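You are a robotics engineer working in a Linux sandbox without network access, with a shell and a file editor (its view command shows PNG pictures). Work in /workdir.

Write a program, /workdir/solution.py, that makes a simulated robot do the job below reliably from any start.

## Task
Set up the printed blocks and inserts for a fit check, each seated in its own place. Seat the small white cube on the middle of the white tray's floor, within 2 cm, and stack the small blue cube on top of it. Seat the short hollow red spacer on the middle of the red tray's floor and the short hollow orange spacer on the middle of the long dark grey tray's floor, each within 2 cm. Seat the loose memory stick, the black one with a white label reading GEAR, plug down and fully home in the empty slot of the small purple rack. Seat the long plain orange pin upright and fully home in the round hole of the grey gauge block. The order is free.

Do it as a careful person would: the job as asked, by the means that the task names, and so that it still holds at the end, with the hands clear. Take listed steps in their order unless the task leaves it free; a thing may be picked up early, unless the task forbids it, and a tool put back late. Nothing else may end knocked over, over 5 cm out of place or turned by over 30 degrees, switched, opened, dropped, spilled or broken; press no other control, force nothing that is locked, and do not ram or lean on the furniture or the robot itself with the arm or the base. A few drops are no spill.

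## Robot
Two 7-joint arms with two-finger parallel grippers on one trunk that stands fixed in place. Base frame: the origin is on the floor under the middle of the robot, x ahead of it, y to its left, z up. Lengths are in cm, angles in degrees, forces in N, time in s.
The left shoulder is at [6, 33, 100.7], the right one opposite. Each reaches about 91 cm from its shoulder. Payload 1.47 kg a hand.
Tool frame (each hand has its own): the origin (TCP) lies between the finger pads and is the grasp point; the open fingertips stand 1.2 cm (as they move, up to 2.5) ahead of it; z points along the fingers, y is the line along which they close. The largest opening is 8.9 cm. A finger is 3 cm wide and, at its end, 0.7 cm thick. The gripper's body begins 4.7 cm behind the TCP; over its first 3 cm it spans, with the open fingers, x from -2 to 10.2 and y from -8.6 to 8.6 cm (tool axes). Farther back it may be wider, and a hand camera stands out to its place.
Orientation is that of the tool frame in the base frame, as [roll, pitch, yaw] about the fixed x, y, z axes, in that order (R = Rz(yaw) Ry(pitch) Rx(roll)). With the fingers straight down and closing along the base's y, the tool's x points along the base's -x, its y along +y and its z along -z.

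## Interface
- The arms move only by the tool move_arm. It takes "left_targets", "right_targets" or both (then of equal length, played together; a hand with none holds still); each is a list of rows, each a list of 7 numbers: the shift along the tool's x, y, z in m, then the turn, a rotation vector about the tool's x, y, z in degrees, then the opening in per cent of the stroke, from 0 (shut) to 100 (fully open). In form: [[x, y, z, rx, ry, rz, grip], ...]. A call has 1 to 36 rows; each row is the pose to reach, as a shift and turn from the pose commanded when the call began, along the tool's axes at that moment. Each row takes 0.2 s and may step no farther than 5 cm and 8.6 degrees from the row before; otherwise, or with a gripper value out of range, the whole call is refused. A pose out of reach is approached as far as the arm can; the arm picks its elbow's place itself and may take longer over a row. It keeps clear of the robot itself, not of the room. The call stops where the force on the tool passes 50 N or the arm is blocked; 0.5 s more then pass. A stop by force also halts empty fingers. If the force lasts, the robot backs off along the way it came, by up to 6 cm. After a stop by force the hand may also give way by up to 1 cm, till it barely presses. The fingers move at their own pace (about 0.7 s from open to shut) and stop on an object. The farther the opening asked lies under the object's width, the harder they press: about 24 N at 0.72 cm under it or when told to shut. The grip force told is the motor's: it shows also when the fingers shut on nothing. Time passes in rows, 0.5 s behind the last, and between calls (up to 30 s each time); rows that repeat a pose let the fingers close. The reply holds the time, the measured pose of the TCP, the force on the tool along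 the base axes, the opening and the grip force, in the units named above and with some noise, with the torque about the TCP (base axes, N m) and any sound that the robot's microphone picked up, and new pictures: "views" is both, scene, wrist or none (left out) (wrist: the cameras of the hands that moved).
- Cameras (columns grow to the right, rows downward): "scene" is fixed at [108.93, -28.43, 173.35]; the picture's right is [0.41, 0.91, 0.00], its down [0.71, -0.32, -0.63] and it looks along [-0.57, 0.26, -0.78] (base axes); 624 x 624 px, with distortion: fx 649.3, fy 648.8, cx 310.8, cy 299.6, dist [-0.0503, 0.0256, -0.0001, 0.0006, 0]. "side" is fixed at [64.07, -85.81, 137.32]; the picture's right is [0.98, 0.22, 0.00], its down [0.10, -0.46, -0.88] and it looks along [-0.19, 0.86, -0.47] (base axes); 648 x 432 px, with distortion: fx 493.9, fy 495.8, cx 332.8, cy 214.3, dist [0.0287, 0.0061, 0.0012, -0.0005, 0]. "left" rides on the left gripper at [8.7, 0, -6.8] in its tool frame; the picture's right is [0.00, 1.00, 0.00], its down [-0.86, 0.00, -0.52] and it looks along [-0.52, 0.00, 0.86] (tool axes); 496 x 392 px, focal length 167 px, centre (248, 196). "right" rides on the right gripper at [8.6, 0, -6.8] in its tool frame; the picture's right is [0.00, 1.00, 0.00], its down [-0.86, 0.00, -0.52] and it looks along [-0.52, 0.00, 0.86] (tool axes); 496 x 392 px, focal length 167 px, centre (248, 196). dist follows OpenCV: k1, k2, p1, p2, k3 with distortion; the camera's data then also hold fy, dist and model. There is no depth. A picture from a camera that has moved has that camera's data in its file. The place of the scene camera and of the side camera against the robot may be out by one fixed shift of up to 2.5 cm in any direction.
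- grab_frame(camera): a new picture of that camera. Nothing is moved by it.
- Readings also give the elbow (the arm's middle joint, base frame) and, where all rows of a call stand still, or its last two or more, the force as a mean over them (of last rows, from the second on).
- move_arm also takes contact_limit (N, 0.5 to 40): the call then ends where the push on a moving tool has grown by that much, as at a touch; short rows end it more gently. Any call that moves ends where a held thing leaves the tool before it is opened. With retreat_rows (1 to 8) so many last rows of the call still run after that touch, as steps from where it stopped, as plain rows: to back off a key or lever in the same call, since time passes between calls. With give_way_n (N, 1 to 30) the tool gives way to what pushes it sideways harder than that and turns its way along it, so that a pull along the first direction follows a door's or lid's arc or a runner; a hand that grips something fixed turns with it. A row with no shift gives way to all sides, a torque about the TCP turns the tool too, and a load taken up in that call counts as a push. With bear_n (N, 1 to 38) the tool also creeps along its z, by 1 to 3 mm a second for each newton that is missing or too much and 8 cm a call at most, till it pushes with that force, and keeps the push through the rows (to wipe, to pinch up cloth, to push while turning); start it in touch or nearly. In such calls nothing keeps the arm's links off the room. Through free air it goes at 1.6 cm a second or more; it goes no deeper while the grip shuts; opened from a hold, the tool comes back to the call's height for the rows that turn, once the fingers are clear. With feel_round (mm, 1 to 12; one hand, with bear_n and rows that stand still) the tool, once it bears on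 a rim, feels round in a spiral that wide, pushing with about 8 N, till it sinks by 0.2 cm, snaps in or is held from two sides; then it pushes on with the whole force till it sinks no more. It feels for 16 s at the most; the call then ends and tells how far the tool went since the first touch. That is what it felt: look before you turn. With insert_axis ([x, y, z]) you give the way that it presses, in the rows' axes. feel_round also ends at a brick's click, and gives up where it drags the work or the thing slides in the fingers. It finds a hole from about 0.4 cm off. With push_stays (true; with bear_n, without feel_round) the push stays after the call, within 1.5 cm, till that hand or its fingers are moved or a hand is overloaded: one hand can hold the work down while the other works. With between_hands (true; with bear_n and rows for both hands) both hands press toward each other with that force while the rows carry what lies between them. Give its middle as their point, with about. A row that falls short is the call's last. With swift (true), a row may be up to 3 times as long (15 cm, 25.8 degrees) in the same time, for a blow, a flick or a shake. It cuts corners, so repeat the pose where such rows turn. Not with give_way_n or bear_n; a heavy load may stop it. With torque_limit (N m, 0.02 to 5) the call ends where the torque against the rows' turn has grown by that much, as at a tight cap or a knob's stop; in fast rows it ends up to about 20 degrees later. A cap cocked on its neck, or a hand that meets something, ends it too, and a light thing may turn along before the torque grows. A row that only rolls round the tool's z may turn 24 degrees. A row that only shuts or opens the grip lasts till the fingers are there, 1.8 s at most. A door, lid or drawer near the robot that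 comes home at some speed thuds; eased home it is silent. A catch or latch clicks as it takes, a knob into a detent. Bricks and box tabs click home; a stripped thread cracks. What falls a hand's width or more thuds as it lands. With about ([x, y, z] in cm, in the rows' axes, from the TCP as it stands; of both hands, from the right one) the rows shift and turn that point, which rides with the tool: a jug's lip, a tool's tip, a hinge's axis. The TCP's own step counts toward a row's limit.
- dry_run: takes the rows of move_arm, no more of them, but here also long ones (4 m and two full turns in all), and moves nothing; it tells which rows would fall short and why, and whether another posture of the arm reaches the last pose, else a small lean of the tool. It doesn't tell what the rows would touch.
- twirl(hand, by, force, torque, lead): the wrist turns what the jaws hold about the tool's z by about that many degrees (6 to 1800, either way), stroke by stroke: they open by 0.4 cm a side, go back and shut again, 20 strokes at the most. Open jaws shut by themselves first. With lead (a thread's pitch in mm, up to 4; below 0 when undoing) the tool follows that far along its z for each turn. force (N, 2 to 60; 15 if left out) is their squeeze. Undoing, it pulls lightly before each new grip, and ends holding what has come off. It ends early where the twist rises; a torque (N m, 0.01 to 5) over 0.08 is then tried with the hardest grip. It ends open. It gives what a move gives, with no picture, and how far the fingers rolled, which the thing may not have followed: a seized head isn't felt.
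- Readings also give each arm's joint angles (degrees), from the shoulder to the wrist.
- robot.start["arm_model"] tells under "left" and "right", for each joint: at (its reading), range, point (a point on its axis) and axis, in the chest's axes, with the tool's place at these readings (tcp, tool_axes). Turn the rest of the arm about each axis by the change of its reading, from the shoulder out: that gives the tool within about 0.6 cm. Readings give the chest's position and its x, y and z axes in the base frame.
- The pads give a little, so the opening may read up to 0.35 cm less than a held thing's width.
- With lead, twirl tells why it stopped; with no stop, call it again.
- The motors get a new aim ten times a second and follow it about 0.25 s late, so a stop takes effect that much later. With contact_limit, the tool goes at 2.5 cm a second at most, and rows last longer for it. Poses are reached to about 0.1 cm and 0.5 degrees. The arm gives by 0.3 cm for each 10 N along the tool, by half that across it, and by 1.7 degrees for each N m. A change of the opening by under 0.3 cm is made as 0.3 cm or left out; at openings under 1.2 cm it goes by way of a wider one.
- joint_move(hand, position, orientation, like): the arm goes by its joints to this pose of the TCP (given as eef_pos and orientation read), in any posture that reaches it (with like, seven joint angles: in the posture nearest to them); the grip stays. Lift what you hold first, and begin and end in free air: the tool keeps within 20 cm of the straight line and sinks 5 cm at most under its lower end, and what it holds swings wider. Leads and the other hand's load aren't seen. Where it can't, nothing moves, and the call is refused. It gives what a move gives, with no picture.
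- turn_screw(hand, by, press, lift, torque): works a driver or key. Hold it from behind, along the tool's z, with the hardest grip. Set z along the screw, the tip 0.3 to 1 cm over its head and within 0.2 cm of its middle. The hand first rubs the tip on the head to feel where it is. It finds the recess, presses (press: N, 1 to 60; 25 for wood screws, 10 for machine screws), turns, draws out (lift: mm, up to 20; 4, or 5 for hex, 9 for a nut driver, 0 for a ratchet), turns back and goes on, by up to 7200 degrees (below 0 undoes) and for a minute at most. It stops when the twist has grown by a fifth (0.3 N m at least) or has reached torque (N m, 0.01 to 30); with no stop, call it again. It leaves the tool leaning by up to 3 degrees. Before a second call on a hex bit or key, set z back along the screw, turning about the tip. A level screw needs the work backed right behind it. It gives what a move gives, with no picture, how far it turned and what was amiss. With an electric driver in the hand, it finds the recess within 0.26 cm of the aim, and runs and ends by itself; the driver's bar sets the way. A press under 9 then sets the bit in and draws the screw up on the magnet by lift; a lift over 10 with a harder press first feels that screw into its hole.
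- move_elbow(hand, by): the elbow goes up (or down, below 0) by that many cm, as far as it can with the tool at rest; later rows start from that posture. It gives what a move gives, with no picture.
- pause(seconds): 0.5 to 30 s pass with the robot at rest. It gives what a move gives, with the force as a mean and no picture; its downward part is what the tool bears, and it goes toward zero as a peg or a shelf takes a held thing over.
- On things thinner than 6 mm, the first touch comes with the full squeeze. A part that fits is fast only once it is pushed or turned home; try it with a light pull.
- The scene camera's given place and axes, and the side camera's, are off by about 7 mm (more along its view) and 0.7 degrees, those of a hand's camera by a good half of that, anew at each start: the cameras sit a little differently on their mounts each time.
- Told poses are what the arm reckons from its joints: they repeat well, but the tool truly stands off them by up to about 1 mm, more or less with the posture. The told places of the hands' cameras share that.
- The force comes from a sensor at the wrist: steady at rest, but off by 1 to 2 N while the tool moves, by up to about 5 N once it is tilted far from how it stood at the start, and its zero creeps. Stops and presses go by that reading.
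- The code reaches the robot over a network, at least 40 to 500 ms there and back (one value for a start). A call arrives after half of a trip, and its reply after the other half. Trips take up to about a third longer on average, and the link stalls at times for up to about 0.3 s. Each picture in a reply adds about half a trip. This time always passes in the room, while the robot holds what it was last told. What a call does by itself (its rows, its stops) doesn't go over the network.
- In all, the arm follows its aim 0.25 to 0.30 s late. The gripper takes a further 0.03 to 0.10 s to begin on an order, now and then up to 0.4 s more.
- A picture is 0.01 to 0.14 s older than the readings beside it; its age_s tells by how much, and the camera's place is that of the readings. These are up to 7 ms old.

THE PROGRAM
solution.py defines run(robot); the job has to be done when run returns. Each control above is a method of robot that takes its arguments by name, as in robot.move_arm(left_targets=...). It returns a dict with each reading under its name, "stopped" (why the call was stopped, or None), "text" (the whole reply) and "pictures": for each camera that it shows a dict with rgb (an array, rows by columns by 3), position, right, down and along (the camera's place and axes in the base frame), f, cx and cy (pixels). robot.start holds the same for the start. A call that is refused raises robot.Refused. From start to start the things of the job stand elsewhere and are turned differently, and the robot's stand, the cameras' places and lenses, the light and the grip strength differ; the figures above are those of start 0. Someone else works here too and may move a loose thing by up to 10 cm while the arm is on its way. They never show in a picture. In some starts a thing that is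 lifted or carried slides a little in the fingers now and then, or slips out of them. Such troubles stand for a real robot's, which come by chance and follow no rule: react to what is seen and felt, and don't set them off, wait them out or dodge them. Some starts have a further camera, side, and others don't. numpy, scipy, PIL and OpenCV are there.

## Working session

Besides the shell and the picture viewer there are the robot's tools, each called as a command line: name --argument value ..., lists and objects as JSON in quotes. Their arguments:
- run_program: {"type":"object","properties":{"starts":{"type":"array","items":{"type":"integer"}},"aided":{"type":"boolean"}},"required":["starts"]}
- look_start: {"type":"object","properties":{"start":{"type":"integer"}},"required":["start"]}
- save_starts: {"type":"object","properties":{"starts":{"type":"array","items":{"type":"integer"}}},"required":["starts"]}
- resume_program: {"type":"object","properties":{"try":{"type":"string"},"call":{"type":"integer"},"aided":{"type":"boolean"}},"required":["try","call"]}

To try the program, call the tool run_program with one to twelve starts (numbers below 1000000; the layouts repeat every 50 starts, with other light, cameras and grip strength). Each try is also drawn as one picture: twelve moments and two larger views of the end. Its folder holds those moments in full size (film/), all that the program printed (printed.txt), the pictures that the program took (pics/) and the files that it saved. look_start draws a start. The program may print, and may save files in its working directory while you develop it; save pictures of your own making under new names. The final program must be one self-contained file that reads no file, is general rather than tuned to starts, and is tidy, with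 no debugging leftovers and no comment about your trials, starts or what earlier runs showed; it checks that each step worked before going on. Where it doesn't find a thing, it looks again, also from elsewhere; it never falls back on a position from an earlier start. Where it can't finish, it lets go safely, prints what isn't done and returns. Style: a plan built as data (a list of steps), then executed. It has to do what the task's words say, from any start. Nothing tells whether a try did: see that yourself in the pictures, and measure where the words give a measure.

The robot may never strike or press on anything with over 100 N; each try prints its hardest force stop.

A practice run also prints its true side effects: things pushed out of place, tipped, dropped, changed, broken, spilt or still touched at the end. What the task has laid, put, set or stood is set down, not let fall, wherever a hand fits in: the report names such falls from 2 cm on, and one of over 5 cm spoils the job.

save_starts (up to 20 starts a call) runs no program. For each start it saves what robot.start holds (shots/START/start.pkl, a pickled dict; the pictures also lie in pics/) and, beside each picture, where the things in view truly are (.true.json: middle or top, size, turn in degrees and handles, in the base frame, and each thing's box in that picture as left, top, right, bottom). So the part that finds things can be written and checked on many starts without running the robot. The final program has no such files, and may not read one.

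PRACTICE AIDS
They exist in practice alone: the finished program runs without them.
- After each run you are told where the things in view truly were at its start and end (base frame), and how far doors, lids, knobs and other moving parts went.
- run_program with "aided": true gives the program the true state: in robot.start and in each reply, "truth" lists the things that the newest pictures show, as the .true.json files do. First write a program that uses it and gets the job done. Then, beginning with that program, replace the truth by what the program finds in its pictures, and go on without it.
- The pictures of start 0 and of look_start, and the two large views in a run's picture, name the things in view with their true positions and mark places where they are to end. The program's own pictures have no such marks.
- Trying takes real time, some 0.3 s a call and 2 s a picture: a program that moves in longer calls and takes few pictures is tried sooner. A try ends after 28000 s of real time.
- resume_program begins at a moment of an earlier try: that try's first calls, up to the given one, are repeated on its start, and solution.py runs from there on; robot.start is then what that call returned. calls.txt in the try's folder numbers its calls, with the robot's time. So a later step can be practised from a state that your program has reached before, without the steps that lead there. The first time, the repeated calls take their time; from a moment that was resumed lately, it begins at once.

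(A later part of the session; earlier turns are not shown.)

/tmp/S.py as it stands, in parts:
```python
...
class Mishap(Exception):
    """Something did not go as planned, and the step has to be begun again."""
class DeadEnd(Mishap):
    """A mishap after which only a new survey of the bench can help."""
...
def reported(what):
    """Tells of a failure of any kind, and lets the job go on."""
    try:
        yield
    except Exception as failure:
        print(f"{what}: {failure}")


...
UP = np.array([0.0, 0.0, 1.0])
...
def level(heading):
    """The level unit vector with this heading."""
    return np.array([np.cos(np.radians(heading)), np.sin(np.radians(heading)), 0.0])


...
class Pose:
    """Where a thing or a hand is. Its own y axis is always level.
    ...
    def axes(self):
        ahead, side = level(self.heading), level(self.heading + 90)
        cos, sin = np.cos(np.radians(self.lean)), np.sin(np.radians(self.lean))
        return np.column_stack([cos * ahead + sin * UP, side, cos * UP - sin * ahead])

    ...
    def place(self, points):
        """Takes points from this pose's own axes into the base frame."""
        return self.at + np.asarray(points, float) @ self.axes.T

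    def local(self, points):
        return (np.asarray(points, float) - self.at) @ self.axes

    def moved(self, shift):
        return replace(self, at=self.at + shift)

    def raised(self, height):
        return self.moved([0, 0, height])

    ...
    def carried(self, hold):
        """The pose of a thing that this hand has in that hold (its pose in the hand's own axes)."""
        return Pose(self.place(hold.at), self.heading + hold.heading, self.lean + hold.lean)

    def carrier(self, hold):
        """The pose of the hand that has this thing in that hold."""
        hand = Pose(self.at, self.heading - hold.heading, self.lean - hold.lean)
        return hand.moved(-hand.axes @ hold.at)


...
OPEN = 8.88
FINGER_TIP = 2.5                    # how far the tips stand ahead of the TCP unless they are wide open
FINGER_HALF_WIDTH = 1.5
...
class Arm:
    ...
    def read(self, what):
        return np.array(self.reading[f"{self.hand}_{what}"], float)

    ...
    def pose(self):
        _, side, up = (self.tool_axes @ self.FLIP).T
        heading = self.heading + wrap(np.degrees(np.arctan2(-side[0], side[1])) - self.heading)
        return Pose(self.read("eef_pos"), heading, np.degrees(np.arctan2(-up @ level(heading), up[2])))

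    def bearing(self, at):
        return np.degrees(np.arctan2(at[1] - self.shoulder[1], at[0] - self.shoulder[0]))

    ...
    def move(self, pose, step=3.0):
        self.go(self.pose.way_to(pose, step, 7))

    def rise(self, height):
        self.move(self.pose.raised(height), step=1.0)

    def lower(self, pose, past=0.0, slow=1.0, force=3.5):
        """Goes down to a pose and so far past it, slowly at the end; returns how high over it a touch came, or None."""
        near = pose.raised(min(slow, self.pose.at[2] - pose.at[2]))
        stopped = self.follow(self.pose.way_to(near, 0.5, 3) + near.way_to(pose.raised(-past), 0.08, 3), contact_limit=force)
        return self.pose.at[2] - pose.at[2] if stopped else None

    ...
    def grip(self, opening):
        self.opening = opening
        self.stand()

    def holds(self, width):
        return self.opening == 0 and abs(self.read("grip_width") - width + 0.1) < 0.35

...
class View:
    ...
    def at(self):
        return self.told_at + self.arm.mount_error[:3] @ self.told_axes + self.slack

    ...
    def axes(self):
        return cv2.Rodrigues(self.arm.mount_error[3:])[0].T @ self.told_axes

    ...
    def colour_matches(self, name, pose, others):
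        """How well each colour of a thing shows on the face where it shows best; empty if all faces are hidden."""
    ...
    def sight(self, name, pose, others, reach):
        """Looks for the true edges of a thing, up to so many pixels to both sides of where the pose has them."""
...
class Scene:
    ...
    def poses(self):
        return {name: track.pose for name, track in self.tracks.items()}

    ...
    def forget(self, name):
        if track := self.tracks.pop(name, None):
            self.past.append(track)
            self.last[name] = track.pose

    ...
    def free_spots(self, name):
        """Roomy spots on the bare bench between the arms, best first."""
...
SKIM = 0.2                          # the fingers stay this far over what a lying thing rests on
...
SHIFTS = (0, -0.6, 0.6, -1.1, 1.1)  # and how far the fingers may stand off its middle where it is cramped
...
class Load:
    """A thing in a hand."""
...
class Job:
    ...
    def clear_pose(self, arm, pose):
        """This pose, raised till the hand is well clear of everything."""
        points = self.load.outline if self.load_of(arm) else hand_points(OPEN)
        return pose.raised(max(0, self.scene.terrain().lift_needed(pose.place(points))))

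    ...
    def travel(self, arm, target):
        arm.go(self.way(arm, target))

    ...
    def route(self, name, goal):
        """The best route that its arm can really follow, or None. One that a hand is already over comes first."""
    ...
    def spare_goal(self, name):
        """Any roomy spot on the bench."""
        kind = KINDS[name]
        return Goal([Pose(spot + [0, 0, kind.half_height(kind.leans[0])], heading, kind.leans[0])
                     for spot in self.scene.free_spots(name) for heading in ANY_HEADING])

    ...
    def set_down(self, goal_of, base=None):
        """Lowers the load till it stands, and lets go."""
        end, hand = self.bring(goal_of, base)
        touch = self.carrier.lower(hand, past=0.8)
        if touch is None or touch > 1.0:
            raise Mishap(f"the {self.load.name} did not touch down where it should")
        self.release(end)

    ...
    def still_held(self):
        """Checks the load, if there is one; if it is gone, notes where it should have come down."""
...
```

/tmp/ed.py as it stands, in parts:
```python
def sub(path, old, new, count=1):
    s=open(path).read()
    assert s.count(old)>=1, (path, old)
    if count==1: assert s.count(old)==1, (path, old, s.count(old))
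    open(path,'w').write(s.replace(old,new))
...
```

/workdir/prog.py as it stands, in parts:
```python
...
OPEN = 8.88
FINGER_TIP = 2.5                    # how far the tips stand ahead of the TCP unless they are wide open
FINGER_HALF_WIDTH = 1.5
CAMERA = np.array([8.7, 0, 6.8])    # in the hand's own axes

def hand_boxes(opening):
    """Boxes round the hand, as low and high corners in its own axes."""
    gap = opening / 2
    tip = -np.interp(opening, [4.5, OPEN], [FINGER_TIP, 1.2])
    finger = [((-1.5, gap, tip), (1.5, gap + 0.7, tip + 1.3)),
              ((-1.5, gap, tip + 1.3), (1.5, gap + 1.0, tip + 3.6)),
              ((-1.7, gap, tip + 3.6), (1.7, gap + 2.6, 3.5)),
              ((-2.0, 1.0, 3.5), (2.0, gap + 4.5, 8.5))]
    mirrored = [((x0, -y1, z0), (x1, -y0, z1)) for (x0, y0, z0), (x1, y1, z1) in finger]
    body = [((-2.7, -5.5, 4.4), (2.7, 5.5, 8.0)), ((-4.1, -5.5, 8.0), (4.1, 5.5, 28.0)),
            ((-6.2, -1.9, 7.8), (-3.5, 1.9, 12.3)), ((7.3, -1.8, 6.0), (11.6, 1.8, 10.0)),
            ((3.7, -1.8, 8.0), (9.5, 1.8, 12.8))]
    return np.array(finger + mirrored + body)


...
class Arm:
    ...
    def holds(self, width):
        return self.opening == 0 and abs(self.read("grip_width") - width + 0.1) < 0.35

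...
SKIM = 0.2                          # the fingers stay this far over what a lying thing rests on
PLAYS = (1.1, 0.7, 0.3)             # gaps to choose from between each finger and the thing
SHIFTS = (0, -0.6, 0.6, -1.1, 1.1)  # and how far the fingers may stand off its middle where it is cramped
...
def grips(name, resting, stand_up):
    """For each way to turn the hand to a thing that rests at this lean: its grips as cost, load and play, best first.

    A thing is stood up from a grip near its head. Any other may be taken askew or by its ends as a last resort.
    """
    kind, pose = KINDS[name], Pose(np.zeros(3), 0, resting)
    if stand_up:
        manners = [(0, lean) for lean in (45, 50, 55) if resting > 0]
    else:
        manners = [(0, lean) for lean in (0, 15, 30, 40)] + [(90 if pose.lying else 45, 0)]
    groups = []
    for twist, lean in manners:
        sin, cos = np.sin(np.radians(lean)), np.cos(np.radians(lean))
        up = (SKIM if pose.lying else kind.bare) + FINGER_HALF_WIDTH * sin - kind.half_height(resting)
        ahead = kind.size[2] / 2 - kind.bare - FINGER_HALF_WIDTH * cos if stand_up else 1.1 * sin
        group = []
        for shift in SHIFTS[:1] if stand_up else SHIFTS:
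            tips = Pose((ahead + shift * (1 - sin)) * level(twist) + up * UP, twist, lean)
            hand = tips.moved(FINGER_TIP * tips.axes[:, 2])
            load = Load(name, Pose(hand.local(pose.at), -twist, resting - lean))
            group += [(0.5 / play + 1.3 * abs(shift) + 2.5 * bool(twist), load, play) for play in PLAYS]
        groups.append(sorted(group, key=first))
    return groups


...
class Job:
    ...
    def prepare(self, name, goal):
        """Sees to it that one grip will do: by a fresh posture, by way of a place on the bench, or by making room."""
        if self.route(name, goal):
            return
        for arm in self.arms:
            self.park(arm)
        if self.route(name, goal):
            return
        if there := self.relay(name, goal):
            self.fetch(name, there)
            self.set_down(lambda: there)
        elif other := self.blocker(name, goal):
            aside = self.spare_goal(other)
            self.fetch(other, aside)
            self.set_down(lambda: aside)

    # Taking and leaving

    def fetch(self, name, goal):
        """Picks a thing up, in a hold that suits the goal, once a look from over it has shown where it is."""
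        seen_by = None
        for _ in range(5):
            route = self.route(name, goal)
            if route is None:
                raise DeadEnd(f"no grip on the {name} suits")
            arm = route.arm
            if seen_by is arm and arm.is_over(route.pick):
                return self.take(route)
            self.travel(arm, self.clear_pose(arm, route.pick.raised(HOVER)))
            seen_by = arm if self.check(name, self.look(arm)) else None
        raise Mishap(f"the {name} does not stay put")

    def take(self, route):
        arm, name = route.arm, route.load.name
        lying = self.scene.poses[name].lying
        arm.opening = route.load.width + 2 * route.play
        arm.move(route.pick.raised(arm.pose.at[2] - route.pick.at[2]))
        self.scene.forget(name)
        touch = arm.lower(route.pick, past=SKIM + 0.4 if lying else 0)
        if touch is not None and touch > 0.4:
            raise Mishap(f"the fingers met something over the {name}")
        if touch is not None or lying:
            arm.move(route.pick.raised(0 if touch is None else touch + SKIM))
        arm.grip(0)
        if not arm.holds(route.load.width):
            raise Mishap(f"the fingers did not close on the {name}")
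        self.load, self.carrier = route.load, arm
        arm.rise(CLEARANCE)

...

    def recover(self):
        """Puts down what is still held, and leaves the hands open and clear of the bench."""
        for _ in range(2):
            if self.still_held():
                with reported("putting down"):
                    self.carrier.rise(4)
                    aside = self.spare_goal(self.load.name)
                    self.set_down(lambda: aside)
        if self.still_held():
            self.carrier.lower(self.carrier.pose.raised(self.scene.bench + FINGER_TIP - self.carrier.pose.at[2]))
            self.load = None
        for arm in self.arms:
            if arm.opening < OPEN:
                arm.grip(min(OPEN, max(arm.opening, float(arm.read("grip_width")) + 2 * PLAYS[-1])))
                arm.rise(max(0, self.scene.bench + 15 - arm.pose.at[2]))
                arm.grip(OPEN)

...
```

```bash
cd /workdir && cat parts/c_vision.py
```

```text
# --------------------------------------------------------------------------------------- pictures

# Colours against the bench's, as ranges of lightness, chroma (both logarithmic) and hue.
COLOURS = {
    "bench": ((-0.45, 0.12), (0, 0.03), None),
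    "white": ((0.12, 1), (0, 0.2), None),
    "steel": ((-0.3, 1), (0, 0.2), None),
    "grey": ((-0.45, 0.08), (0.1, 0.2), (-160, -125)),
    "dark": ((-1.2, -0.45), (0, 0.2), None),
    "black": ((-4, -0.4), (0, 0.2), None),
    "hole": ((-4, -0.7), (0, 3), None),
    "red": ((-1.2, 0.3), (0.45, 3), (-8, 10)),
    "orange": ((-0.7, 0.5), (0.4, 3), (19, 38)),
    "blue": ((-0.8, 0.6), (0.45, 3), (-172, -150)),
    "purple": ((-1.4, -0.1), (0.3, 0.7), (-58, -22)),
}
DIRECTIONS = 8                      # edges are sorted into so many directions


@dataclass(frozen=True)
class Edges:
    """Points along the edges of a thing, in its own axes."""
    points: np.ndarray
    tangents: np.ndarray
    normals: np.ndarray             # of the two faces that meet at each point
    smooth: np.ndarray              # the side of a round part, which is an edge only in outline
    part: np.ndarray

    def showing(self, eye):
        """Which points face an eye that is given in the thing's own axes."""
        facing = np.einsum("nfk,...k->...nf", self.normals, eye) > np.einsum("nfk,nk->nf", self.normals, self.points)
        return facing.any(-1) & ~(self.smooth & facing.all(-1))


@cache
def edges_of(name, spacing=None):
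    kind, found = KINDS[name], []
    spacing = spacing or max(0.3, max(kind.size) / 30)
    for index, part in enumerate(kind.parts):
        for ring in [part.ring] + [part.hollow] * (part.hollow is not None):
            tops = np.column_stack([ring, np.full(len(ring), part.top)])
            sides = np.cross(np.roll(tops, -1, 0) - tops, UP)
            sides /= np.linalg.norm(sides, axis=1, keepdims=True)
            drop = (part.bottom - part.top) * UP
            for k, (a, b) in enumerate(zip(tops, np.roll(tops, -1, 0))):
                lines = [(a, b, (UP, sides[k] if ring is part.ring else UP), False)]
                if ring is part.ring and part.floor is None:
                    lines += [(a + drop, b + drop, (-UP, sides[k]), False), (a, a + drop, (sides[k - 1], sides[k]), len(ring) > 4)]
                for begin, end, normals, smooth in lines:
                    length = np.linalg.norm(end - begin)
                    count = max(round(length / spacing), k % max(1, round(spacing / length)) == 0)
                    found += [(begin + (end - begin) * (t + 0.5) / count, (end - begin) / length, normals, smooth, index)
                              for t in range(count)]
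    return Edges(*map(np.array, zip(*found)))


@dataclass(frozen=True)
class Patch:
    """Points on one face of a thing, in its own axes."""
    points: np.ndarray
    normal: np.ndarray
    colour: str
    part: int


@cache
def patches_of(name):
    patches = []
    for index, part in enumerate(KINDS[name].parts):
        middle, corners = part.ring.mean(0), part.ring[::len(part.ring) // 4]
        height = part.top if part.floor is None else part.floor
        patches.append(Patch(np.array([[*(middle + 0.65 * (corner - middle)), height] for corner in corners]), UP, part.colour, index))
        if part.floor is not None:
            continue
        if part.hollow is not None and KINDS[name].bare:
            patches.append(Patch(np.array([[*part.hollow.mean(0), part.top]]), UP, "hole", index))
        for turn in range(0, 360, 90) if part.colour != "white" else ():
            normal, aside = level(turn), level(turn + 90)
            out, wide = (((part.ring - middle) @ way[:2]).max() for way in (normal, aside))
            shifts = (-0.75 * wide, 0.75 * wide) if len(part.ring) == 4 else (0,)
            points = [out * normal + shift * aside + [*middle, part.bottom + t * (part.top - part.bottom)]
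                      for shift in shifts for t in (0.15, 0.5, 0.85)]
            patches.append(Patch(np.array(points), normal, part.colour, index))
    return patches


def blocked(pose, boxes, points, eye):
    """Which points are hidden from the eye by boxes that are given in a pose's own axes."""
    start = pose.local(points)
    way = pose.local(eye) - start + 1e-9
    hidden = np.zeros(points.shape[:-1], bool)
    for low, high in boxes:
        a, b = (low - start) / way, (high - start) / way
        hidden |= np.minimum(a, b).max(-1).clip(0.01) < np.maximum(a, b).min(-1).clip(None, 1)
    return hidden


def bounds(part, margin):
    return part.corners.min(0) - [margin, margin, 0], part.corners.max(0) + [margin, margin, 0]


def within(values, limits, softness):
    return np.clip(1 - np.maximum(limits[0] - values, values - limits[1]) / softness, 0, 1)


class View:
    """A picture from a hand's camera."""

    def __init__(self, arm):
        picture = arm.reading["pictures"][arm.hand]
        self.arm, self.hand, self.opening = arm, arm.pose, float(arm.read("grip_width"))
        self.told_axes = np.array([picture[key] for key in ("right", "down", "along")], float)
        self.told_at = self.hand.at + arm.mount @ self.told_axes
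        self.focal, self.centre = picture["f"], np.array([picture["cx"], picture["cy"]]) - 0.5
        self.slack = np.zeros(3)    # how far the hand truly stood off its reading
        self.rgb = cv2.GaussianBlur(np.float32(picture["rgb"]), (0, 0), 0.6)
        self.bench_colour, self.maps = np.full(3, 170.0), {}
        self.open_to_sight = np.zeros(self.rgb.shape[:2], np.uint8)
        self.open_to_sight[4:-4, 4:-4] = 1
        margin = 0.1 if arm.mount_error.any() else 0.7
        for low, high in hand_boxes(self.opening)[:9]:
            self.paint(self.open_to_sight, self.hand.place(skin(low - margin, high + margin, 3)), 0)

    @property
    def at(self):
        return self.told_at + self.arm.mount_error[:3] @ self.told_axes + self.slack

    @property
    def axes(self):
        return cv2.Rodrigues(self.arm.mount_error[3:])[0].T @ self.told_axes

    def project(self, points):
        local = (points - self.at) @ self.axes.T
        return np.where(local[..., 2:] > 0.1, self.centre + self.focal * local[..., :2] / np.maximum(local[..., 2:], 0.1), -1e4)

    def nearness(self, points):
        return (25 / np.linalg.norm(points - self.at, axis=-1)) ** 3

    def overlooks(self, points):
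        """Which points it shows from close above."""
        sights = self.at - points
        return self.shows(points) & (np.linalg.norm(sights, axis=-1) < np.minimum(40, 2 * sights[..., 2]))

    def paint(self, picture, points, value):
        """Sets the pixels that a convex body covers."""
        pixels = self.project(points)
        if len(pixels := pixels[pixels[:, 0] > -1e4]):
            cv2.fillConvexPoly(picture, cv2.convexHull(np.int32(np.rint(pixels))), value)

    def index(self, pixels):
        columns, rows = np.moveaxis(np.rint(pixels).astype(int), -1, 0)
        return rows.clip(0, self.rgb.shape[0] - 1), columns.clip(0, self.rgb.shape[1] - 1)

    def shows(self, points):
        """Which points are inside the picture and not behind the hand."""
        return self.open_to_sight[self.index(self.project(points))] > 0

    def balance(self, bench_points):
        """Takes the colour at these points as the bench's."""
        bench_points = bench_points[self.shows(bench_points)]
        if len(bench_points) > 20:
            self.bench_colour, self.maps = np.median(self.rgb[self.index(self.project(bench_points))], axis=0), {}

    def colour_map(self, colour):
        """How well each pixel matches a colour, from 0 to 1."""
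        if colour not in self.maps:
            red, green, blue = np.moveaxis(np.log((self.rgb + 10) / np.float32(self.bench_colour + 10)), -1, 0)
            a, b = red - (green + blue) / 2, 0.866 * (green - blue)
            light = np.maximum(np.maximum(red, green), blue)
            if colour == "white":       # which in a shadow is only lighter than what is round it
                light += cv2.medianBlur(np.uint8(-200 * light.clip(-0.6, 0)), 51) / np.float32(200)
            lightness, chroma, hue = COLOURS[colour]
            match = within(light, lightness, 0.25) * within(np.hypot(a, b), chroma, 0.08)
            self.maps[colour] = match * within(np.degrees(np.arctan2(b, a)), hue, 8) if hue else match
        return self.maps[colour]

    def bench_map(self):
        """Which pixels have the bench's colour and are as smooth as it is."""
        plain, grey = self.colour_map("bench") > 0.5, self.rgb.mean(2) / np.float32(self.bench_colour.mean())
        roughness = cv2.GaussianBlur(np.hypot(*(cv2.Sobel(grey, -1, *order, scale=1 / 8) for order in ((1, 0), (0, 1)))), (0, 0), 1.2)
        smooth = roughness < 0.012 + 2 * np.median(roughness[plain])
        return cv2.dilate(cv2.morphologyEx(np.uint8(plain & smooth), cv2.MORPH_OPEN, np.ones((5, 5))), np.ones((5, 5))) & plain

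    def edge_map(self, tolerance):
        """For each direction and pixel, how clear an edge there is within so many pixels, from 0 to 1."""
        if tolerance not in self.maps:
            across, down = (cv2.Sobel(self.rgb, -1, *order, scale=1 / 8 / self.bench_colour.mean()) for order in ((1, 0), (0, 1)))
            slopes = np.array([np.linalg.norm(across * np.cos(angle) + down * np.sin(angle), axis=2)
                               for angle in np.float32(np.arange(DIRECTIONS) * np.pi / DIRECTIONS)])
            aligned = slopes * (slopes > 0.85 * slopes.max(0))
            kernel = cv2.getStructuringElement(cv2.MORPH_ELLIPSE, (2 * tolerance + 1,) * 2)
            self.maps[tolerance] = np.array([cv2.dilate(slope ** 2 / (slope ** 2 + 0.04 ** 2), kernel) for slope in aligned])
        return self.maps[tolerance]

    def colour_evidence(self, patches, ats, axes):
        """For many poses of a thing at once: the summed colour matches, and how many points showed."""
        total = count = 0
        for patch in patches:
            where = self.index(self.project(ats[:, None] + patch.points @ axes.transpose(0, 2, 1)))
            total = total + (self.colour_map(patch.colour)[where] * self.open_to_sight[where]).sum(1)
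            count = count + self.open_to_sight[where].sum(1)
        return np.array([total, count]) * self.nearness(ats)

    def edge_evidence(self, edges, ats, axes, tolerance):
        """For many poses of a thing at once: the summed edge matches, and how many points showed."""
        points = ats[:, None] + edges.points @ axes.transpose(0, 2, 1)
        pixels = self.project(points)
        along = self.project(points + 0.1 * edges.tangents @ axes.transpose(0, 2, 1)) - pixels
        direction = np.rint(np.arctan2(along[..., 0], -along[..., 1]) * DIRECTIONS / np.pi).astype(int) % DIRECTIONS
        where = self.index(pixels)
        seen = edges.showing(np.einsum("nk,nkj->nj", self.at - ats, axes)) * self.open_to_sight[where]
        return np.array([(self.edge_map(tolerance)[(direction, *where)] * seen).sum(1), seen.sum(1)]) * self.nearness(ats)

    def unhidden(self, name, pose, features, others):
        """Which points of a thing's edges or patch are hidden neither by its other parts nor by other things."""
        points = pose.place(features.points)
        seen = self.shows(points)
        for index, part in enumerate(KINDS[name].parts):
            seen &= (features.part == index) | ~blocked(pose, [bounds(part, 0.05)], points, self.at)
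        for other, there in others.items():
            if other != name:
                seen &= ~blocked(there, [bounds(part, 0.15) for part in KINDS[other].parts if part.floor is None], points, self.at)
        return seen

    def colour_matches(self, name, pose, others):
        """How well each colour of a thing shows on the face where it shows best; empty if all faces are hidden."""
        matches, eye = {}, pose.local(self.at)
        for patch in patches_of(name):
            toward = eye - patch.points[0]
            if toward @ patch.normal > 0.2 * np.linalg.norm(toward) and (seen := self.unhidden(name, pose, patch, others)).mean() > 0.4:
                match = self.colour_map(patch.colour)[self.index(self.project(pose.place(patch.points[seen])))].mean()
                matches[patch.colour] = max(match, matches.get(patch.colour, 0))
        return list(matches.values())

    def sight(self, name, pose, others, reach):
        """Looks for the true edges of a thing, up to so many pixels to both sides of where the pose has them."""
        edges = edges_of(name)
        points, facing = pose.place(edges.points), edges.showing(pose.local(self.at))
        seen = facing & self.unhidden(name, pose, edges, others)
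        share = seen.sum() / facing.sum()
        pixels = self.project(points)
        along = self.project(points + 0.1 * edges.tangents @ pose.axes.T) - pixels
        length = np.linalg.norm(along, axis=1)
        seen &= length > 0.02 * self.focal / np.linalg.norm(pose.at - self.at)
        if seen.sum() < 10 or share < 0.25:
            return None
        pixels, along = pixels[seen], along[seen] / length[seen, None]
        normals, offsets = along[:, ::-1] * [1, -1], np.arange(-reach - 1, reach + 1.1, 0.5)
        lines = pixels[:, None] + offsets[:, None] * normals[:, None]
        left, centre, right = (cv2.remap(self.rgb, np.float32(lines + side * along[:, None]), None, cv2.INTER_LINEAR) / self.bench_colour.mean()
                               for side in (-1, 0, 1))
        profile = (left + centre + right) / 3
        slope = np.linalg.norm(profile[:, 2:] - profile[:, :-2], axis=2)
        before, middle, after, offsets = slope[:, :-2], slope[:, 1:-1], slope[:, 2:], offsets[2:-2]
        askew = np.linalg.norm(right - left, axis=2)[:, 2:-2]
        faint = 0.015 + 0.025 * profile[:, 2:-2].mean(2).clip(0, 1)
        strength = middle ** 2 / (middle ** 2 + askew ** 2 + faint ** 2) * (middle >= before) * (middle > after)
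        best = np.arange(len(pixels)), (np.sqrt(middle) * strength * np.exp(-0.5 * (offsets / reach) ** 2)).argmax(1)
        fine = 0.25 * (after - before)[best] / np.maximum((2 * middle - before - after)[best], 1e-6)
        found = pixels + (offsets[best[1]] + fine.clip(-0.5, 0.5))[:, None] * normals
        return Sighting(self, edges.points[seen], found, normals, strength[best], share)


@dataclass(frozen=True)
class Sighting:
    """The edges of a thing as one view shows them."""
    view: View
    points: np.ndarray
    pixels: np.ndarray
    normals: np.ndarray
    strength: np.ndarray
    share: float                    # how much of the thing is not hidden

    def misfit(self, pose):
        return ((self.view.project(pose.place(self.points)) - self.pixels) * self.normals).sum(1)

    def agreement(self, pose):
        return self.strength * np.exp(-0.5 * self.misfit(pose) ** 2)

    def linearised(self, pose, spread):
        """The weighted misfits, and how they grow with a shift and turn of the thing and of the camera."""
        view, points = self.view, pose.place(self.points)
        local = (points - view.at) @ view.axes.T
        depth = np.maximum(local[:, 2:], 0.1)
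        slope = view.focal / depth * np.hstack([self.normals, -(self.normals * local[:, :2]).sum(1, keepdims=True) / depth])
        in_base, misfit = slope @ view.axes, self.misfit(pose)
        weight = self.strength / np.sqrt(1 + (misfit / spread) ** 2)
        by_thing = np.hstack([in_base, np.cross(points - pose.at, in_base)])
        by_camera = -np.hstack([slope, np.cross(local, slope)])
        return misfit * weight, by_thing * weight[:, None], by_camera * weight[:, None]


# ---------------------------------------------------------------------------------- finding things

def fitted(name, pose, views, others, doubt):
    """Draws a pose onto the edges in the views; returns it with the sightings.

    The doubt is how far it may be off ahead, sideways, upward, in heading and in lean.
    """
    ahead, side, none = level(pose.heading), level(pose.heading + 90), np.zeros(3)
    degree, turns = np.radians(1), KINDS[name].period or pose.lying
    ways = np.array([[*ahead, *none], [*side, *none], [*UP, *none], [*none, *(UP * degree * bool(turns))], [*none, *(-side * degree)]]).T * doubt
    start, change, sightings = pose, np.zeros(5), []
    for reach in (4, 3, 2, 1.5, 1.5):
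        sightings = [sighting for view in views if (sighting := view.sight(name, pose, others, reach))]
        for _ in range(2):
            normal, pull = np.eye(5), change.copy()
            for sighting in sightings:
                misfit, by_thing, _ = sighting.linearised(pose, reach / 3)
                normal += (by_thing @ ways).T @ (by_thing @ ways)
                pull += (by_thing @ ways).T @ misfit
            change = change - np.linalg.solve(normal, pull)
            pose = Pose(start.at + (ways @ change)[:3], start.heading + change[3] * doubt[3], start.lean + change[4] * doubt[4])
    return pose, sightings


def likeness(name, pose, sightings, others):
    """How well the edges and colours that show bear out a pose, from 0 to 1. Near views count most."""
    scores = [sighting.agreement(pose).mean() * np.mean(sighting.view.colour_matches(name, pose, others) or [0.7])
              for sighting in sightings]
    weights = [len(sighting.points) * min(sighting.view.nearness(pose.at), 0.7) for sighting in sightings]
    return np.average(scores, weights=weights) if sightings else 0


def candidates(name, views, spots, count=8):
    """The poses in which a thing could be resting on one of these spots, best first."""
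    kind, found = KINDS[name], []
    tolerance = 1 if max(kind.size) < 10 else 2
    for lean in kind.leans:
        period = (360 if kind.period else 180) if lean else kind.period
        headings = np.arange(0, period or 1, np.clip(70 / max(kind.size), 3, 15))
        turns = np.array([Pose(None, heading, lean).axes for heading in headings])
        ats = spots + [0, 0, kind.half_height(lean)]
        upper = [patch for patch in patches_of(name) if turns[0][2] @ patch.normal > 0.9]
        near = np.zeros(len(ats), bool)
        for view in views:
            where = view.index(view.project(ats + [0, 0, kind.half_height(lean)]))
            near |= cv2.dilate(view.colour_map(kind.parts[0].colour), np.ones((13, 13)))[where] * view.open_to_sight[where] > 0.7
        which, turn = (grid.ravel() for grid in np.meshgrid(np.flatnonzero(near), np.arange(len(headings))))
        colour = np.zeros(len(which))
        for batch in np.array_split(np.arange(len(which)), 1 + len(which) // 50000):
            total, seen = sum(view.colour_evidence(upper, ats[which[batch]], turns[turn[batch]]) for view in views)
            colour[batch] = total / (seen + 0.3)
        keep = np.argsort(-colour)[:min(30000, np.sum(colour > 0.35))]
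        for spacing, most in ((max(kind.size) / 1.5, 2000), (max(kind.size) / 8, 300)):
            total, seen = sum(view.edge_evidence(edges_of(name, spacing), ats[which[keep]], turns[turn[keep]], tolerance) for view in views)
            score = colour[keep] * total / (seen + 1.5)
            keep, score = keep[np.argsort(-score)[:most]], -np.sort(-score)[:most]
        found += [(value, Pose(ats[which[k]], headings[turn[k]], lean)) for value, k in zip(score, keep)]
    distinct = []
    for _, pose in sorted(found, key=first, reverse=True):
        if len(distinct) < count and not any(alike(kind, pose, other, 0.9, 25) for other in distinct):
            distinct.append(pose)
    return distinct


def alike(kind, pose, other, distance, angle):
    period = (360 if kind.period else 180) if pose.lying else kind.period
    return (np.linalg.norm(pose.at - other.at) < distance and abs(pose.lean - other.lean) < angle
            and (period == 0 or abs(wrap(pose.heading - other.heading, period)) < angle))


@dataclass(eq=False)
class Track:
    """A thing for as long as it rests in one place."""
    name: str
    pose: Pose
    sightings: list


def adjust(tracks, arms, spread):
    """One step toward the poses, camera mounts and bench height that fit all sightings; returns the bench's rise."""
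    views = list({sighting.view: None for track in tracks for sighting in track.sightings})
    doubts = {"bench": [3.0]}
    doubts.update({arm: [0.4] * 3 + [0.008] * 3 for arm in arms})
    doubts.update({view: [0.04] * 3 for view in views})
    doubts.update({track: [3.0, 3.0, 0.5] for track in tracks})
    ends = np.cumsum([len(doubt) for doubt in doubts.values()])
    columns = {key: np.arange(end - len(doubt), end) for (key, doubt), end in zip(doubts.items(), ends)}
    stiffness = np.concatenate(list(doubts.values())) ** -2.0
    normal, pull = np.diag(stiffness), np.zeros(len(stiffness))
    for key, value in [(arm, arm.mount_error) for arm in arms] + [(view, view.slack) for view in views]:
        pull[columns[key]] = value * stiffness[columns[key]]
    for track in tracks:
        for sighting in track.sightings:
            misfit, by_thing, by_camera = sighting.linearised(track.pose, spread)
            used = np.concatenate([columns[key] for key in (track, "bench", sighting.view.arm, sighting.view)])
            slopes = np.hstack([by_thing[:, [0, 1, 5, 2]], by_camera, -by_thing[:, :3]])
            normal[np.ix_(used, used)] += slopes.T @ slopes
            pull[used] += slopes.T @ misfit
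    change = -np.linalg.solve(normal, pull)
    for arm in arms:
        arm.mount_error = arm.mount_error + change[columns[arm]]
    for view in views:
        view.slack = view.slack + change[columns[view]]
    for track in tracks:
        x, y, turn = change[columns[track]]
        track.pose = Pose(track.pose.at + [x, y, change[0]], track.pose.heading + np.degrees(turn), track.pose.lean)
    return change[0]
```

```bash
cd /workdir && cat parts/c_scene.py; cat dev/build.sh dev/build_drop.sh dev/wrap_tail.py; cat /tmp/ed.py; ls dev runs
```

```text
def grid(step, low=(22, -66), high=(92, 66)):
    """Points all over the part of the bench that the arms may reach, at height 0."""
    x, y = np.meshgrid(np.arange(low[0], high[0], step), np.arange(low[1], high[1], step))
    return np.column_stack([x.ravel(), y.ravel(), np.zeros(x.size)])


RESTING = np.array([1.0, 1.0, 0, 15, 0])    # the doubts of a resting thing's pose
HELD = np.array([0.2, 0.1, 0.2, 0, 3])      # and of a held one's
# The likeness that a thing needs where it is expected, anywhere in several views, and nearby in a single view.
PLAUSIBLE, CONVINCING, PLAIN = 0.2, 0.45, 0.62


class Scene:
    """What is known of the bench and the things on it."""

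    def __init__(self, arms, views):
        self.arms, self.tracks, self.past = arms, {}, []
        self.last = {}              # where each thing that is not tracked now was last, or should be
        self.clutter, self.top = np.zeros(MAP_SHAPE, np.float32), np.ones(MAP_SHAPE, np.uint8)
        self.bare = grid(1.5, (35, -45), (70, 45))
        self.bench = min(np.arange(70.0, 105), key=lambda height: self.disagreement(views, height))

    def disagreement(self, views, height):
        """How differently the views show a level plane."""
        points = self.bare + [0, 0, height]
        points = points[np.all([view.shows(points) for view in views], axis=0)]
        shades = np.array([np.log(view.rgb[view.index(view.project(points))] + 30) for view in views])
        return (shades - np.median(shades, axis=1, keepdims=True)).std(0).mean() if len(points) > 100 else np.inf

    @property
    def poses(self):
        return {name: track.pose for name, track in self.tracks.items()}

    @property
    def missing(self):
        return [name for name in KINDS if name not in self.tracks]

    def heights(self, without=()):
        return height_map(self.clutter + np.float32(self.bench), {name: pose for name, pose in self.poses.items() if name not in without})

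    def terrain(self, without=()):
        return Terrain(self.heights(without))

    def balance(self, views):
        points = self.bare[self.heights()[cells(self.bare)] < self.bench + 0.1] + [0, 0, self.bench]
        for view in views:
            view.balance(points)

    def settle(self, spreads=(0.6, 0.6)):
        for spread in spreads:
            self.bench += adjust([*self.tracks.values(), *self.past], self.arms, spread)

    def best(self, name, poses, views, others):
        """Of these guesses, the one that the views bear out best, as its likeness and a new track.

        One that is largely hidden counts for less, as it takes little to mistake something else for it.
        """
        def scored(guess):
            pose, sightings = fitted(name, guess, views, others, RESTING)
            share = max((sighting.share for sighting in sightings), default=0)
            return likeness(name, pose, sightings, others) * min(1, share / 0.8), Track(name, pose, sightings)

        if not poses:
            return 0, None
        _, track = leader = max(map(scored, poses), key=first)
        nudged = [track.pose.moved(0.7 * level(track.pose.heading + turn)) for turn in range(0, 360, 90)]
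        return max([leader, *map(scored, nudged)], key=first)

    def spots(self, name):
        """Where a thing could rest: on the bench, and if it is loose also on a flat thing."""
        points = grid(0.4 if max(KINDS[name].size) < 10 else 1.0) + [0, 0, self.bench]
        if KINDS[name].bare is None:
            return points
        bases = {other: pose for other, pose in self.poses.items() if other != name and KINDS[other].period and not pose.lying}
        points[:, 2] = height_map(np.full(MAP_SHAPE, self.bench, np.float32), bases)[cells(points)]
        others = height_map(np.where(self.clutter > 15, 1000, np.float32(self.bench)), {other: pose for other, pose in self.poses.items() if other != name})
        under = cells(points)
        flat = (cv2.dilate(others, disc(0.4))[under] < points[:, 2] + 0.1) & (cv2.erode(others, disc(0.4))[under] > points[:, 2] - 0.1)
        return points[flat & (cv2.dilate(self.top, disc(1))[under] > 0)]

    def search(self, name, views, others, where=None):
        """The best pose of a thing in the views, on all its possible spots or on those that a test lets through."""
        spots, (base, home) = self.spots(name), HOMES.get(name, (None, None))
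        homes = [replace(self.poses[base], at=self.poses[base].place(home))] if base in self.tracks else []
        if where:
            spots, homes = spots[where(spots)], [pose for pose in homes if where(pose.at)]
        return self.best(name, candidates(name, views, spots) + homes, views, others)

    def calibrate(self, views):
        """Finds roughly how the cameras sit, from things that each view shows plainly by itself."""
        for name in ("blue cube", "rack", "gauge"):
            kind = KINDS[name]
            tracks = [track for score, track in (self.search(name, [view], {}) for view in views) if score > CONVINCING]
            groups = [[other for other in tracks if alike(kind, track.pose, other.pose, 3.5, 15)] for track in tracks]
            if len(group := max(groups, key=len, default=[])) > 1:
                pose = group[0].pose
                turned = [replace(track.pose, heading=pose.heading + wrap(track.pose.heading - pose.heading, kind.period)) for track in group]
                sightings = [track.sightings[0].view.sight(name, own, {}, 1.5) for track, own in zip(group, turned)]
                self.tracks[name] = Track(name, pose, [sighting for sighting in sightings if sighting])
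        self.settle((20, 5, 2, 1, 0.6))
        self.tracks = {}

    def discover(self, names, views):
        """Looks for things all over the views, and fits everything together anew. A doubtful find is kept as a lead."""
        for name in names:
            score, track = self.search(name, views, self.poses)
            if score > CONVINCING:
                self.tracks[name] = track
            elif track:
                self.last[name] = track.pose
        for reach in (3, 2, 1.5):
            for name, track in self.tracks.items():
                track.sightings = [sighting for view in views if (sighting := view.sight(name, track.pose, self.poses, reach))]
            self.settle((reach / 3,) * 2)
        self.balance(views)
        self.map_clutter(views)

    def forget(self, name):
        if track := self.tracks.pop(name, None):
            self.past.append(track)
            self.last[name] = track.pose

    def check(self, name, view, load):
        """Checks a thing against a new view, and forgets it unless it is where it was expected or plainly nearby."""
        others, old = {**self.poses, **load}, self.tracks.get(name)
        expected = old.pose if old else self.last[name]
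        if old and not (view.sight(name, expected, others, 1.5) and view.colour_matches(name, expected, others)):
            return
        track = Track(name, *fitted(name, expected, [view], others, RESTING))
        score = likeness(name, track.pose, track.sightings, others) * alike(KINDS[name], track.pose, expected, 0.5, 20)
        rival_score, rival = self.search(name, [view], others, lambda spots: np.linalg.norm(spots - expected.at, axis=-1) < 12)
        if rival_score > max(score + 0.08, PLAIN):
            score, track = rival_score, rival
        if score < PLAUSIBLE:
            self.forget(name)
        elif old and alike(KINDS[name], track.pose, old.pose, 1, 20) and np.abs(track.sightings[0].misfit(old.pose)).mean() < 2:
            old.sightings += track.sightings
        else:
            self.forget(name)
            self.tracks[name] = track
        self.settle()

    def find(self, name, newest, earlier, load):
        """Looks for a lost thing wherever a new view and an earlier one both overlook the bench."""
        earlier = sorted(earlier, key=lambda view: np.linalg.norm(view.at - newest.at))[:3]
        score, track = self.search(name, [newest, *earlier], {**self.poses, **load},
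                                   lambda spots: newest.overlooks(spots) & np.any([view.overlooks(spots) for view in earlier], axis=0))
        if score > CONVINCING and len(track.sightings) > 1:
            self.tracks[name] = track
            self.settle()

    def hold_seen(self, name, hold, view):
        """The hold as the hand's camera shows it; a slide counts only across the line of sight, where it shows well."""
        known = view.hand.carried(hold)
        guesses = [known.moved(view.hand.axes @ [x, 0, z]) for x, z in ((0, 0), (0, -0.6), (-0.6, 0), (0.6, 0), (0, -1.2))]
        fits = [fitted(name, guess, [view], {}, HELD) for guess in guesses]
        scores = [sightings[0].agreement(pose).mean() - 0.1 * np.linalg.norm(pose.at - known.at) if sightings else 0 for pose, sightings in fits]
        pose, sightings = fits[np.argmax(scores)]
        if max(scores) < 0.3 or np.abs(sightings[0].misfit(known) - sightings[0].misfit(pose)).mean() < 1.2:
            return hold
        slide, sight = (view.hand.local(pose.at) - hold.at) * [1, 0, 1], hold.at - CAMERA
        return Pose(hold.at + slide - sight * (slide @ sight) / (sight @ sight), hold.heading, pose.lean - view.hand.lean)

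    def free_spots(self, name):
        """Roomy spots on the bare bench between the arms, best first."""
        free = np.uint8((self.heights(without=[name]) < self.bench + 0.1) & (self.top > 0))
        room = CELL * cv2.distanceTransform(free, cv2.DIST_L2, 5)[cells(self.bare)]
        costs = np.hypot(self.bare[:, 0] - 46, self.bare[:, 1]) / 10 + 25 / room.clip(0.1, 8)
        spots = []
        for index in np.argsort(costs):
            if room[index] > 4 and len(spots) < 4 and all(np.linalg.norm(self.bare[index] - spot) > 5 for spot in spots):
                spots.append(self.bare[index])
        return [spot + [0, 0, self.bench] for spot in spots]

    def map_clutter(self, views):
        """Finds the bare bench, and how high at most anything unknown stands on it."""
        masks = []
        for view in views:
            known = np.zeros_like(view.open_to_sight)
            for name, pose in self.poses.items():
                view.paint(known, pose.place(KINDS[name].corners), 1)
            masks.append((view.bench_map() | cv2.dilate(known, np.ones((7, 7)))) & view.open_to_sight)
        points = np.dstack([*(np.indices(MAP_SHAPE) * CELL + MAP_ORIGIN[:, None, None]), np.zeros(MAP_SHAPE)])[2::5, 2::5]

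        def seen_through(height):
            return np.any([mask[view.index(view.project(points + [0, 0, self.bench + height]))] for view, mask in zip(views, masks)], axis=0)

        empty = seen_through(0)
        _, labels, stats, _ = cv2.connectedComponentsWithStats(cv2.morphologyEx(np.uint8(empty), cv2.MORPH_OPEN, np.ones((5, 5))))
        bare = np.uint8(labels == 1 + stats[1:, cv2.CC_STAT_AREA].argmax())
        top = cv2.dilate(cv2.morphologyEx(bare, cv2.MORPH_CLOSE, np.ones((7, 7))), np.ones((3, 3)))
        solid = ~empty & (np.cumsum(bare, axis=0) > 0)
        heights = np.zeros(bare.shape, np.float32)
        for height in (1, 2, 4, 6, 8, 11, 14, 18, 24, 30):
            heights[solid] = height
            solid &= ~seen_through(height)
        count, blobs = cv2.connectedComponents(np.uint8(heights > 0))
        heights = np.float32(ndimage.maximum(heights, blobs, range(count)))[blobs]
        self.clutter, self.top = (np.repeat(np.repeat(coarse, 5, 0), 5, 1) for coarse in (heights, top))
        self.bare = points[cv2.erode(bare, np.ones((3, 3))) > 0]


cd /workdir; cat parts/a_geometry.py parts/b_arm.py parts/c_vision.py parts/c_scene.py parts/d_job.py > prog.py
if [ "$1" = final ]; then cp prog.py solution.py; else cat prog.py dev/wrap_tail.py > solution.py; fi
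python3 -c "import solution" && wc -l prog.py
cd /workdir; bash dev/build.sh >/dev/null
python3 - "$1" "$2" "${3:-0}" <<'PY'
import sys
s=open('dev/drop_tail.py').read().replace('%DROPS%',sys.argv[1]).replace('%STEPS%',sys.argv[2]).replace('%SEED%',sys.argv[3])
open('solution.py','a').write(s)
PY
python3 -c "import solution; print([s.thing for s in solution.PLAN])"


# ---- development wrapper
_run=run
_T=[]
def _note(*a): _T.append('%d '%len(_spy.log)+' '.join(str(x) for x in a))
def _fmt(p): return 'None' if p is None else '(%.2f %.2f %.2f h%.0f l%.0f)'%(*p.at,p.heading,p.lean)
class _Spy:
    def __init__(s,robot): s._r=robot; s.start=robot.start; s.Refused=robot.Refused; s.log=[('start',{},robot.start)]
    def __getattr__(s,n):
        f=getattr(s._r,n)
        def g(**kw):
            try: r=f(**kw)
            except s.Refused as e: s.log.append((n,kw,Exception(str(e)))); _note('REFUSED',n,e); raise
            s.log.append((n,kw,r)); return r
        return g
def _trace(cls,name,show):
    f=getattr(cls,name)
    def g(self,*a,**k):
        try: r=f(self,*a,**k)
        except Exception as m:
            import traceback
            if not getattr(m,'told',0): _note('MISHAP',name,m if isinstance(m,Mishap) else 'BUG '+traceback.format_exc()); m.told=1
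            raise
        t=show(self,r,*a)
        if t: _note(name,t)
        return r
    setattr(cls,name,g)
_B=[]
_lk=likeness
def likeness(*a):
    r=_lk(*a)
    import sys
    if sys._getframe(1).f_code.co_name=='check': _B.append('%.2f'%r)
    return r
_trace(Scene,'best',lambda s,r,n,*a:_B.append('%.2f'%r[0]))
def _up(s,r,n,views,*a):
    t='%s %s %s n=%d'%(n,'/'.join(_B[-2:]),_fmt(s.poses.get(n)),len(s.tracks[n].sightings) if n in s.tracks else 0); _B.clear(); return t
_trace(Scene,'check',_up); _trace(Scene,'find',_up)
_trace(Scene,'discover',lambda s,r,names,v:'bench %.2f '%s.bench+' '.join(n+':'+b for n,b in zip(names,_B[-len(names):])))
_trace(Scene,'hold_seen',lambda s,r,n,h,v:'%s %s -> %s'%(n,_fmt(h),_fmt(r)) if r is not h else '')
_trace(Arm,'lower',lambda s,r,*a:'%s %s'%(s.hand,r if r is None else round(r,2)))
_trace(Job,'take',lambda s,r,route:'%s %s %s hold %s play %.1f'%(route.load.name,route.arm.hand,_fmt(route.pick),_fmt(route.load.hold),route.play))
_trace(Job,'bring',lambda s,r,*a:'%s hand %s bench %.2f'%(_fmt(r[0]),_fmt(r[1]),s.scene.bench))
_trace(Job,'relay',lambda s,r,n,g:'%s %s'%(n,r and _fmt(r.poses[0])))
_trace(Job,'blocker',lambda s,r,n,g:'%s %s'%(n,r))
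_trace(Job,'route',lambda s,r,n,g:'' if r else n+' none')
for _n in ('perform','recover','review','survey','set_down','tap_in','feel_in','park'): _trace(Job,_n,lambda *a:'')
def run(robot):
    import pickle,traceback,time
    global _spy
    _spy=_Spy(robot); t0=time.process_time()
    try: _run(_spy)
    except Exception: print(traceback.format_exc()[-900:]); _note(traceback.format_exc())
    finally:
        pickle.dump(_spy.log,open('log.pkl','wb')); _note('cpu %.0f'%(time.process_time()-t0)); open('trace.txt','w').write('\n'.join(_T)+'\n')
def sub(path, old, new, count=1):
    s=open(path).read()
    assert s.count(old)>=1, (path, old)
    if count==1: assert s.count(old)==1, (path, old, s.count(old))
    open(path,'w').write(s.replace(old,new))
A,B,V,S,J=['/workdir/parts/'+n+'.py' for n in ('a_geometry','b_arm','c_vision','c_scene','d_job')]
dev:
__pycache__
build.sh
build_drop.sh
c1.png
crops.py
drop_tail.py
ev.py
evshow.py
fing.py
g.png
g2.png
grid.py
judge.py
lib.py
m1.png
m2.png
m3.png
mkset.py
mont.py
off1.py
ov.py
rp.py
set
show.py
sum2.py
sumstarts.py
t1.py
t2.py
t3.py
t4.py
t5.py
t6.py
t7.py
timeline.py
vt.py
wrap_tail.py

runs:
002_start0
003_start0
004_start0
005_start1
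005_start10
005_start11
005_start12
005_start2
005_start3
005_start4
005_start5
005_start6
005_start7
005_start8
005_start9
006_start0
007_start1
007_start2
007_start3
007_start4
007_start5
007_start6
008_start6
009_start50
009_start51
009_start52
009_start53
009_start54
009_start55
010_start100
010_start101
010_start102
010_start57
010_start58
010_start59
010_start60
010_start61
010_start62
010_start63
011_start57
011_start59
011_start60
011_start61
012_start64
012_start65
012_start66
012_start67
012_start68
012_start69
013_start105
013_start106
013_start107
013_start64
```

```bash
cd /workdir && cp -r parts parts_v3 && python3 - <<'EOF'
exec(open('/tmp/ed.py').read())
# 1. finger tips
sub(A,'''FINGER_TIP = 2.5                    # how far the tips stand ahead of the TCP unless they are wide open
FINGER_HALF_WIDTH''','''FINGER_HALF_WIDTH''')
sub(A,'''def hand_boxes(opening):
    """Boxes round the hand, as low and high corners in its own axes."""
    gap = opening / 2
    tip = -np.interp(opening, [4.5, OPEN], [FINGER_TIP, 1.2])
''','''def finger_tip(opening):
    """How far the tips stand ahead of the TCP."""
    return np.interp(opening, [4.0, OPEN], [2.5, 1.2])


def hand_boxes(opening):
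    """Boxes round the hand, as low and high corners in its own axes."""
    gap, tip = opening / 2, -finger_tip(opening)
''')
sub(A,'((7.3, -1.8, 6.0), (11.6, 1.8, 10.0))','((7.3, -1.8, 5.5), (12.0, 1.8, 10.0))')
sub(J,'''        group = []
        for shift in SHIFTS[:1] if stand_up else SHIFTS:
            tips = Pose((ahead + shift * (1 - sin)) * level(twist) + up * UP, twist, lean)
            hand = tips.moved(FINGER_TIP * tips.axes[:, 2])
            load = Load(name, Pose(hand.local(pose.at), -twist, resting - lean))
''','''        centred, group = Load(name, Pose(np.zeros(3), -twist, resting - lean)), []
        for shift in SHIFTS[:1] if stand_up else SHIFTS:
            tips = Pose((ahead + shift * (1 - sin)) * level(twist) + up * UP, twist, lean)
            hand = tips.moved(finger_tip(centred.width) * tips.axes[:, 2])
            load = Load(name, centred.hold.moved(hand.local(pose.at)))
''')
sub(J,'for lean in (45, 50, 55) if','for lean in (45, 50, 55, 60) if')
sub(J,'''        arm, name = route.arm, route.load.name
        lying = self.scene.poses[name].lying
        arm.opening = route.load.width + 2 * route.play
        arm.move(route.pick.raised(arm.pose.at[2] - route.pick.at[2]))
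        self.scene.forget(name)
        touch = arm.lower(route.pick, past=SKIM + 0.4 if lying else 0)
        if touch is not None and touch > 0.4:
            raise Mishap(f"the fingers met something over the {name}")
        if touch is not None or lying:
            arm.move(route.pick.raised(0 if touch is None else touch + SKIM))
        arm.grip(0)
        if not arm.holds(route.load.width):
''','''        """Goes down round a thing and lifts it. For a lying one, the fingers first feel for what it lies on."""
        arm, name, width = route.arm, route.load.name, route.load.width
        lying = self.scene.poses[name].lying
        arm.opening = width + 2 * route.play
        gap = SKIM + (finger_tip(width) - finger_tip(arm.opening)) * route.pick.axes[2, 2]
        arm.move(route.pick.raised(arm.pose.at[2] - route.pick.at[2]))
        self.scene.forget(name)
        touch = arm.lower(route.pick, past=gap + 0.4 if lying else 0)
        if touch is not None and touch + gap > 0.6:
            raise Mishap(f"the fingers met something over the {name}")
        if touch is not None or lying:
            arm.move(route.pick.raised(0 if touch is None else touch + gap))
        arm.grip(width - SQUEEZE)
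        if not arm.holds(width):
''')
sub(J,'''PLAYS = (1.1''','''SQUEEZE = 1.5                       # they are told to close this far under a thing's width
PLAYS = (1.1''')
sub(B,'return self.opening == 0 and abs','return self.opening < width and abs')
# 2. no lean from the held view
sub(S,'HELD = np.array([0.2, 0.1, 0.2, 0, 3])','HELD = np.array([0.2, 0.1, 0.2, 0, 0])')
sub(S,'''        return Pose(hold.at + slide - sight * (slide @ sight) / (sight @ sight), hold.heading, pose.lean - view.hand.lean)''',
'''        return hold.moved(slide - sight * (slide @ sight) / (sight @ sight))''')
# 3.
sub(J,'''                raise DeadEnd(f"no grip on the {name} suits")
            arm = route.arm''','''                raise Mishap(f"no grip on the {name} suits where it is now")
            arm = route.arm''')
sub(J,'''            self.set_down(lambda: aside)

    # Taking''','''            self.set_down(lambda: aside)
        else:
            raise DeadEnd(f"no grip on the {name} suits")

    # Taking''')
# 4.
sub(J,'''    def recover(self):
        """Puts down what is still held, and leaves the hands open and clear of the bench."""
        for _ in range(2):
            if self.still_held():
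                with reported("putting down"):
                    self.carrier.rise(4)
                    aside = self.spare_goal(self.load.name)
                    self.set_down(lambda: aside)
        if self.still_held():
            self.carrier.lower(self.carrier.pose.raised(self.scene.bench + FINGER_TIP - self.carrier.pose.at[2]))
            self.load = None
''','''    def lay_down(self):
        """Lowers the load onto the bare bench, whichever way up it is."""
        arm = self.carrier
        with reported("moving aside"):
            spot = min(self.scene.free_spots(self.load.name), key=lambda spot: np.linalg.norm(spot - arm.shoulder))
            self.travel(arm, self.clear_pose(arm, Pose(spot, arm.bearing(spot), 15)))
        arm.lower(arm.pose.raised(self.scene.bench - arm.pose.place(self.load.corners)[:, 2].min()), past=1.0)
        self.scene.last[self.load.name], self.load = arm.pose.carried(self.load.hold), None

    def recover(self):
        """Puts down what is still held, and leaves the hands open and clear of the bench."""
        for _ in range(2):
            if self.still_held():
                with reported("putting down"):
                    self.carrier.rise(4)
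                    aside = self.spare_goal(self.load.name)
                    self.set_down(lambda: aside)
        if self.still_held():
            self.lay_down()
''')
# 5.
sub(S,'''        if old and not (view.sight(name, expected, others, 1.5) and view.colour_matches(name, expected, others)):
            return
''','''        from_above = view.at[2] > expected.at[2] + 5
        if old and not (from_above and view.sight(name, expected, others, 1.5) and view.colour_matches(name, expected, others)):
            return
''')
EOF
grep -n "FINGER_TIP" parts/*.py; cat dev/drop_tail.py; bash dev/build_drop.sh "{'red spacer':(55,0.2,0.5),'stick':(0,0.3,1.0),'pin':(30,0.1,0.5)}" "('red spacer','stick','pin')"
```

```text
# ---- practice: lets go of things on the way
_DROPS=dict(%DROPS%)
PLAN=[s for s in PLAN if s.thing in %STEPS%]
_travel=Job.travel
def _dropping(self,arm,target):
    global _rng
    if '_rng' not in globals(): _rng=np.random.default_rng(int(abs(sum(arm.robot.start['left_joint angles']))*10)+%SEED%)
    if not self.load_of(arm) or self.load.name not in _DROPS: return _travel(self,arm,target)
    tilt,lo,hi=_DROPS.pop(self.load.name); poses=self.way(arm,target); k=max(1,int(len(poses)*_rng.uniform(lo,hi)))
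    arm.go(poses[:k]); 
    if tilt:
        t=arm.pose.carried(self.load.hold); t=replace(t,lean=t.lean+(tilt if arm.pose.lean<20 else -tilt)); arm.move(self.clear_pose(arm,t.carrier(self.load.hold)))
    _note('DROP',self.load.name,_fmt(self.in_hand[self.load.name]))
    arm.grip(self.load.width+2.5); arm.stand(5); arm.rise(5); arm.grip(0)
    raise Mishap('test drop')
Job.travel=_dropping
['red spacer', 'stick', 'pin']
```

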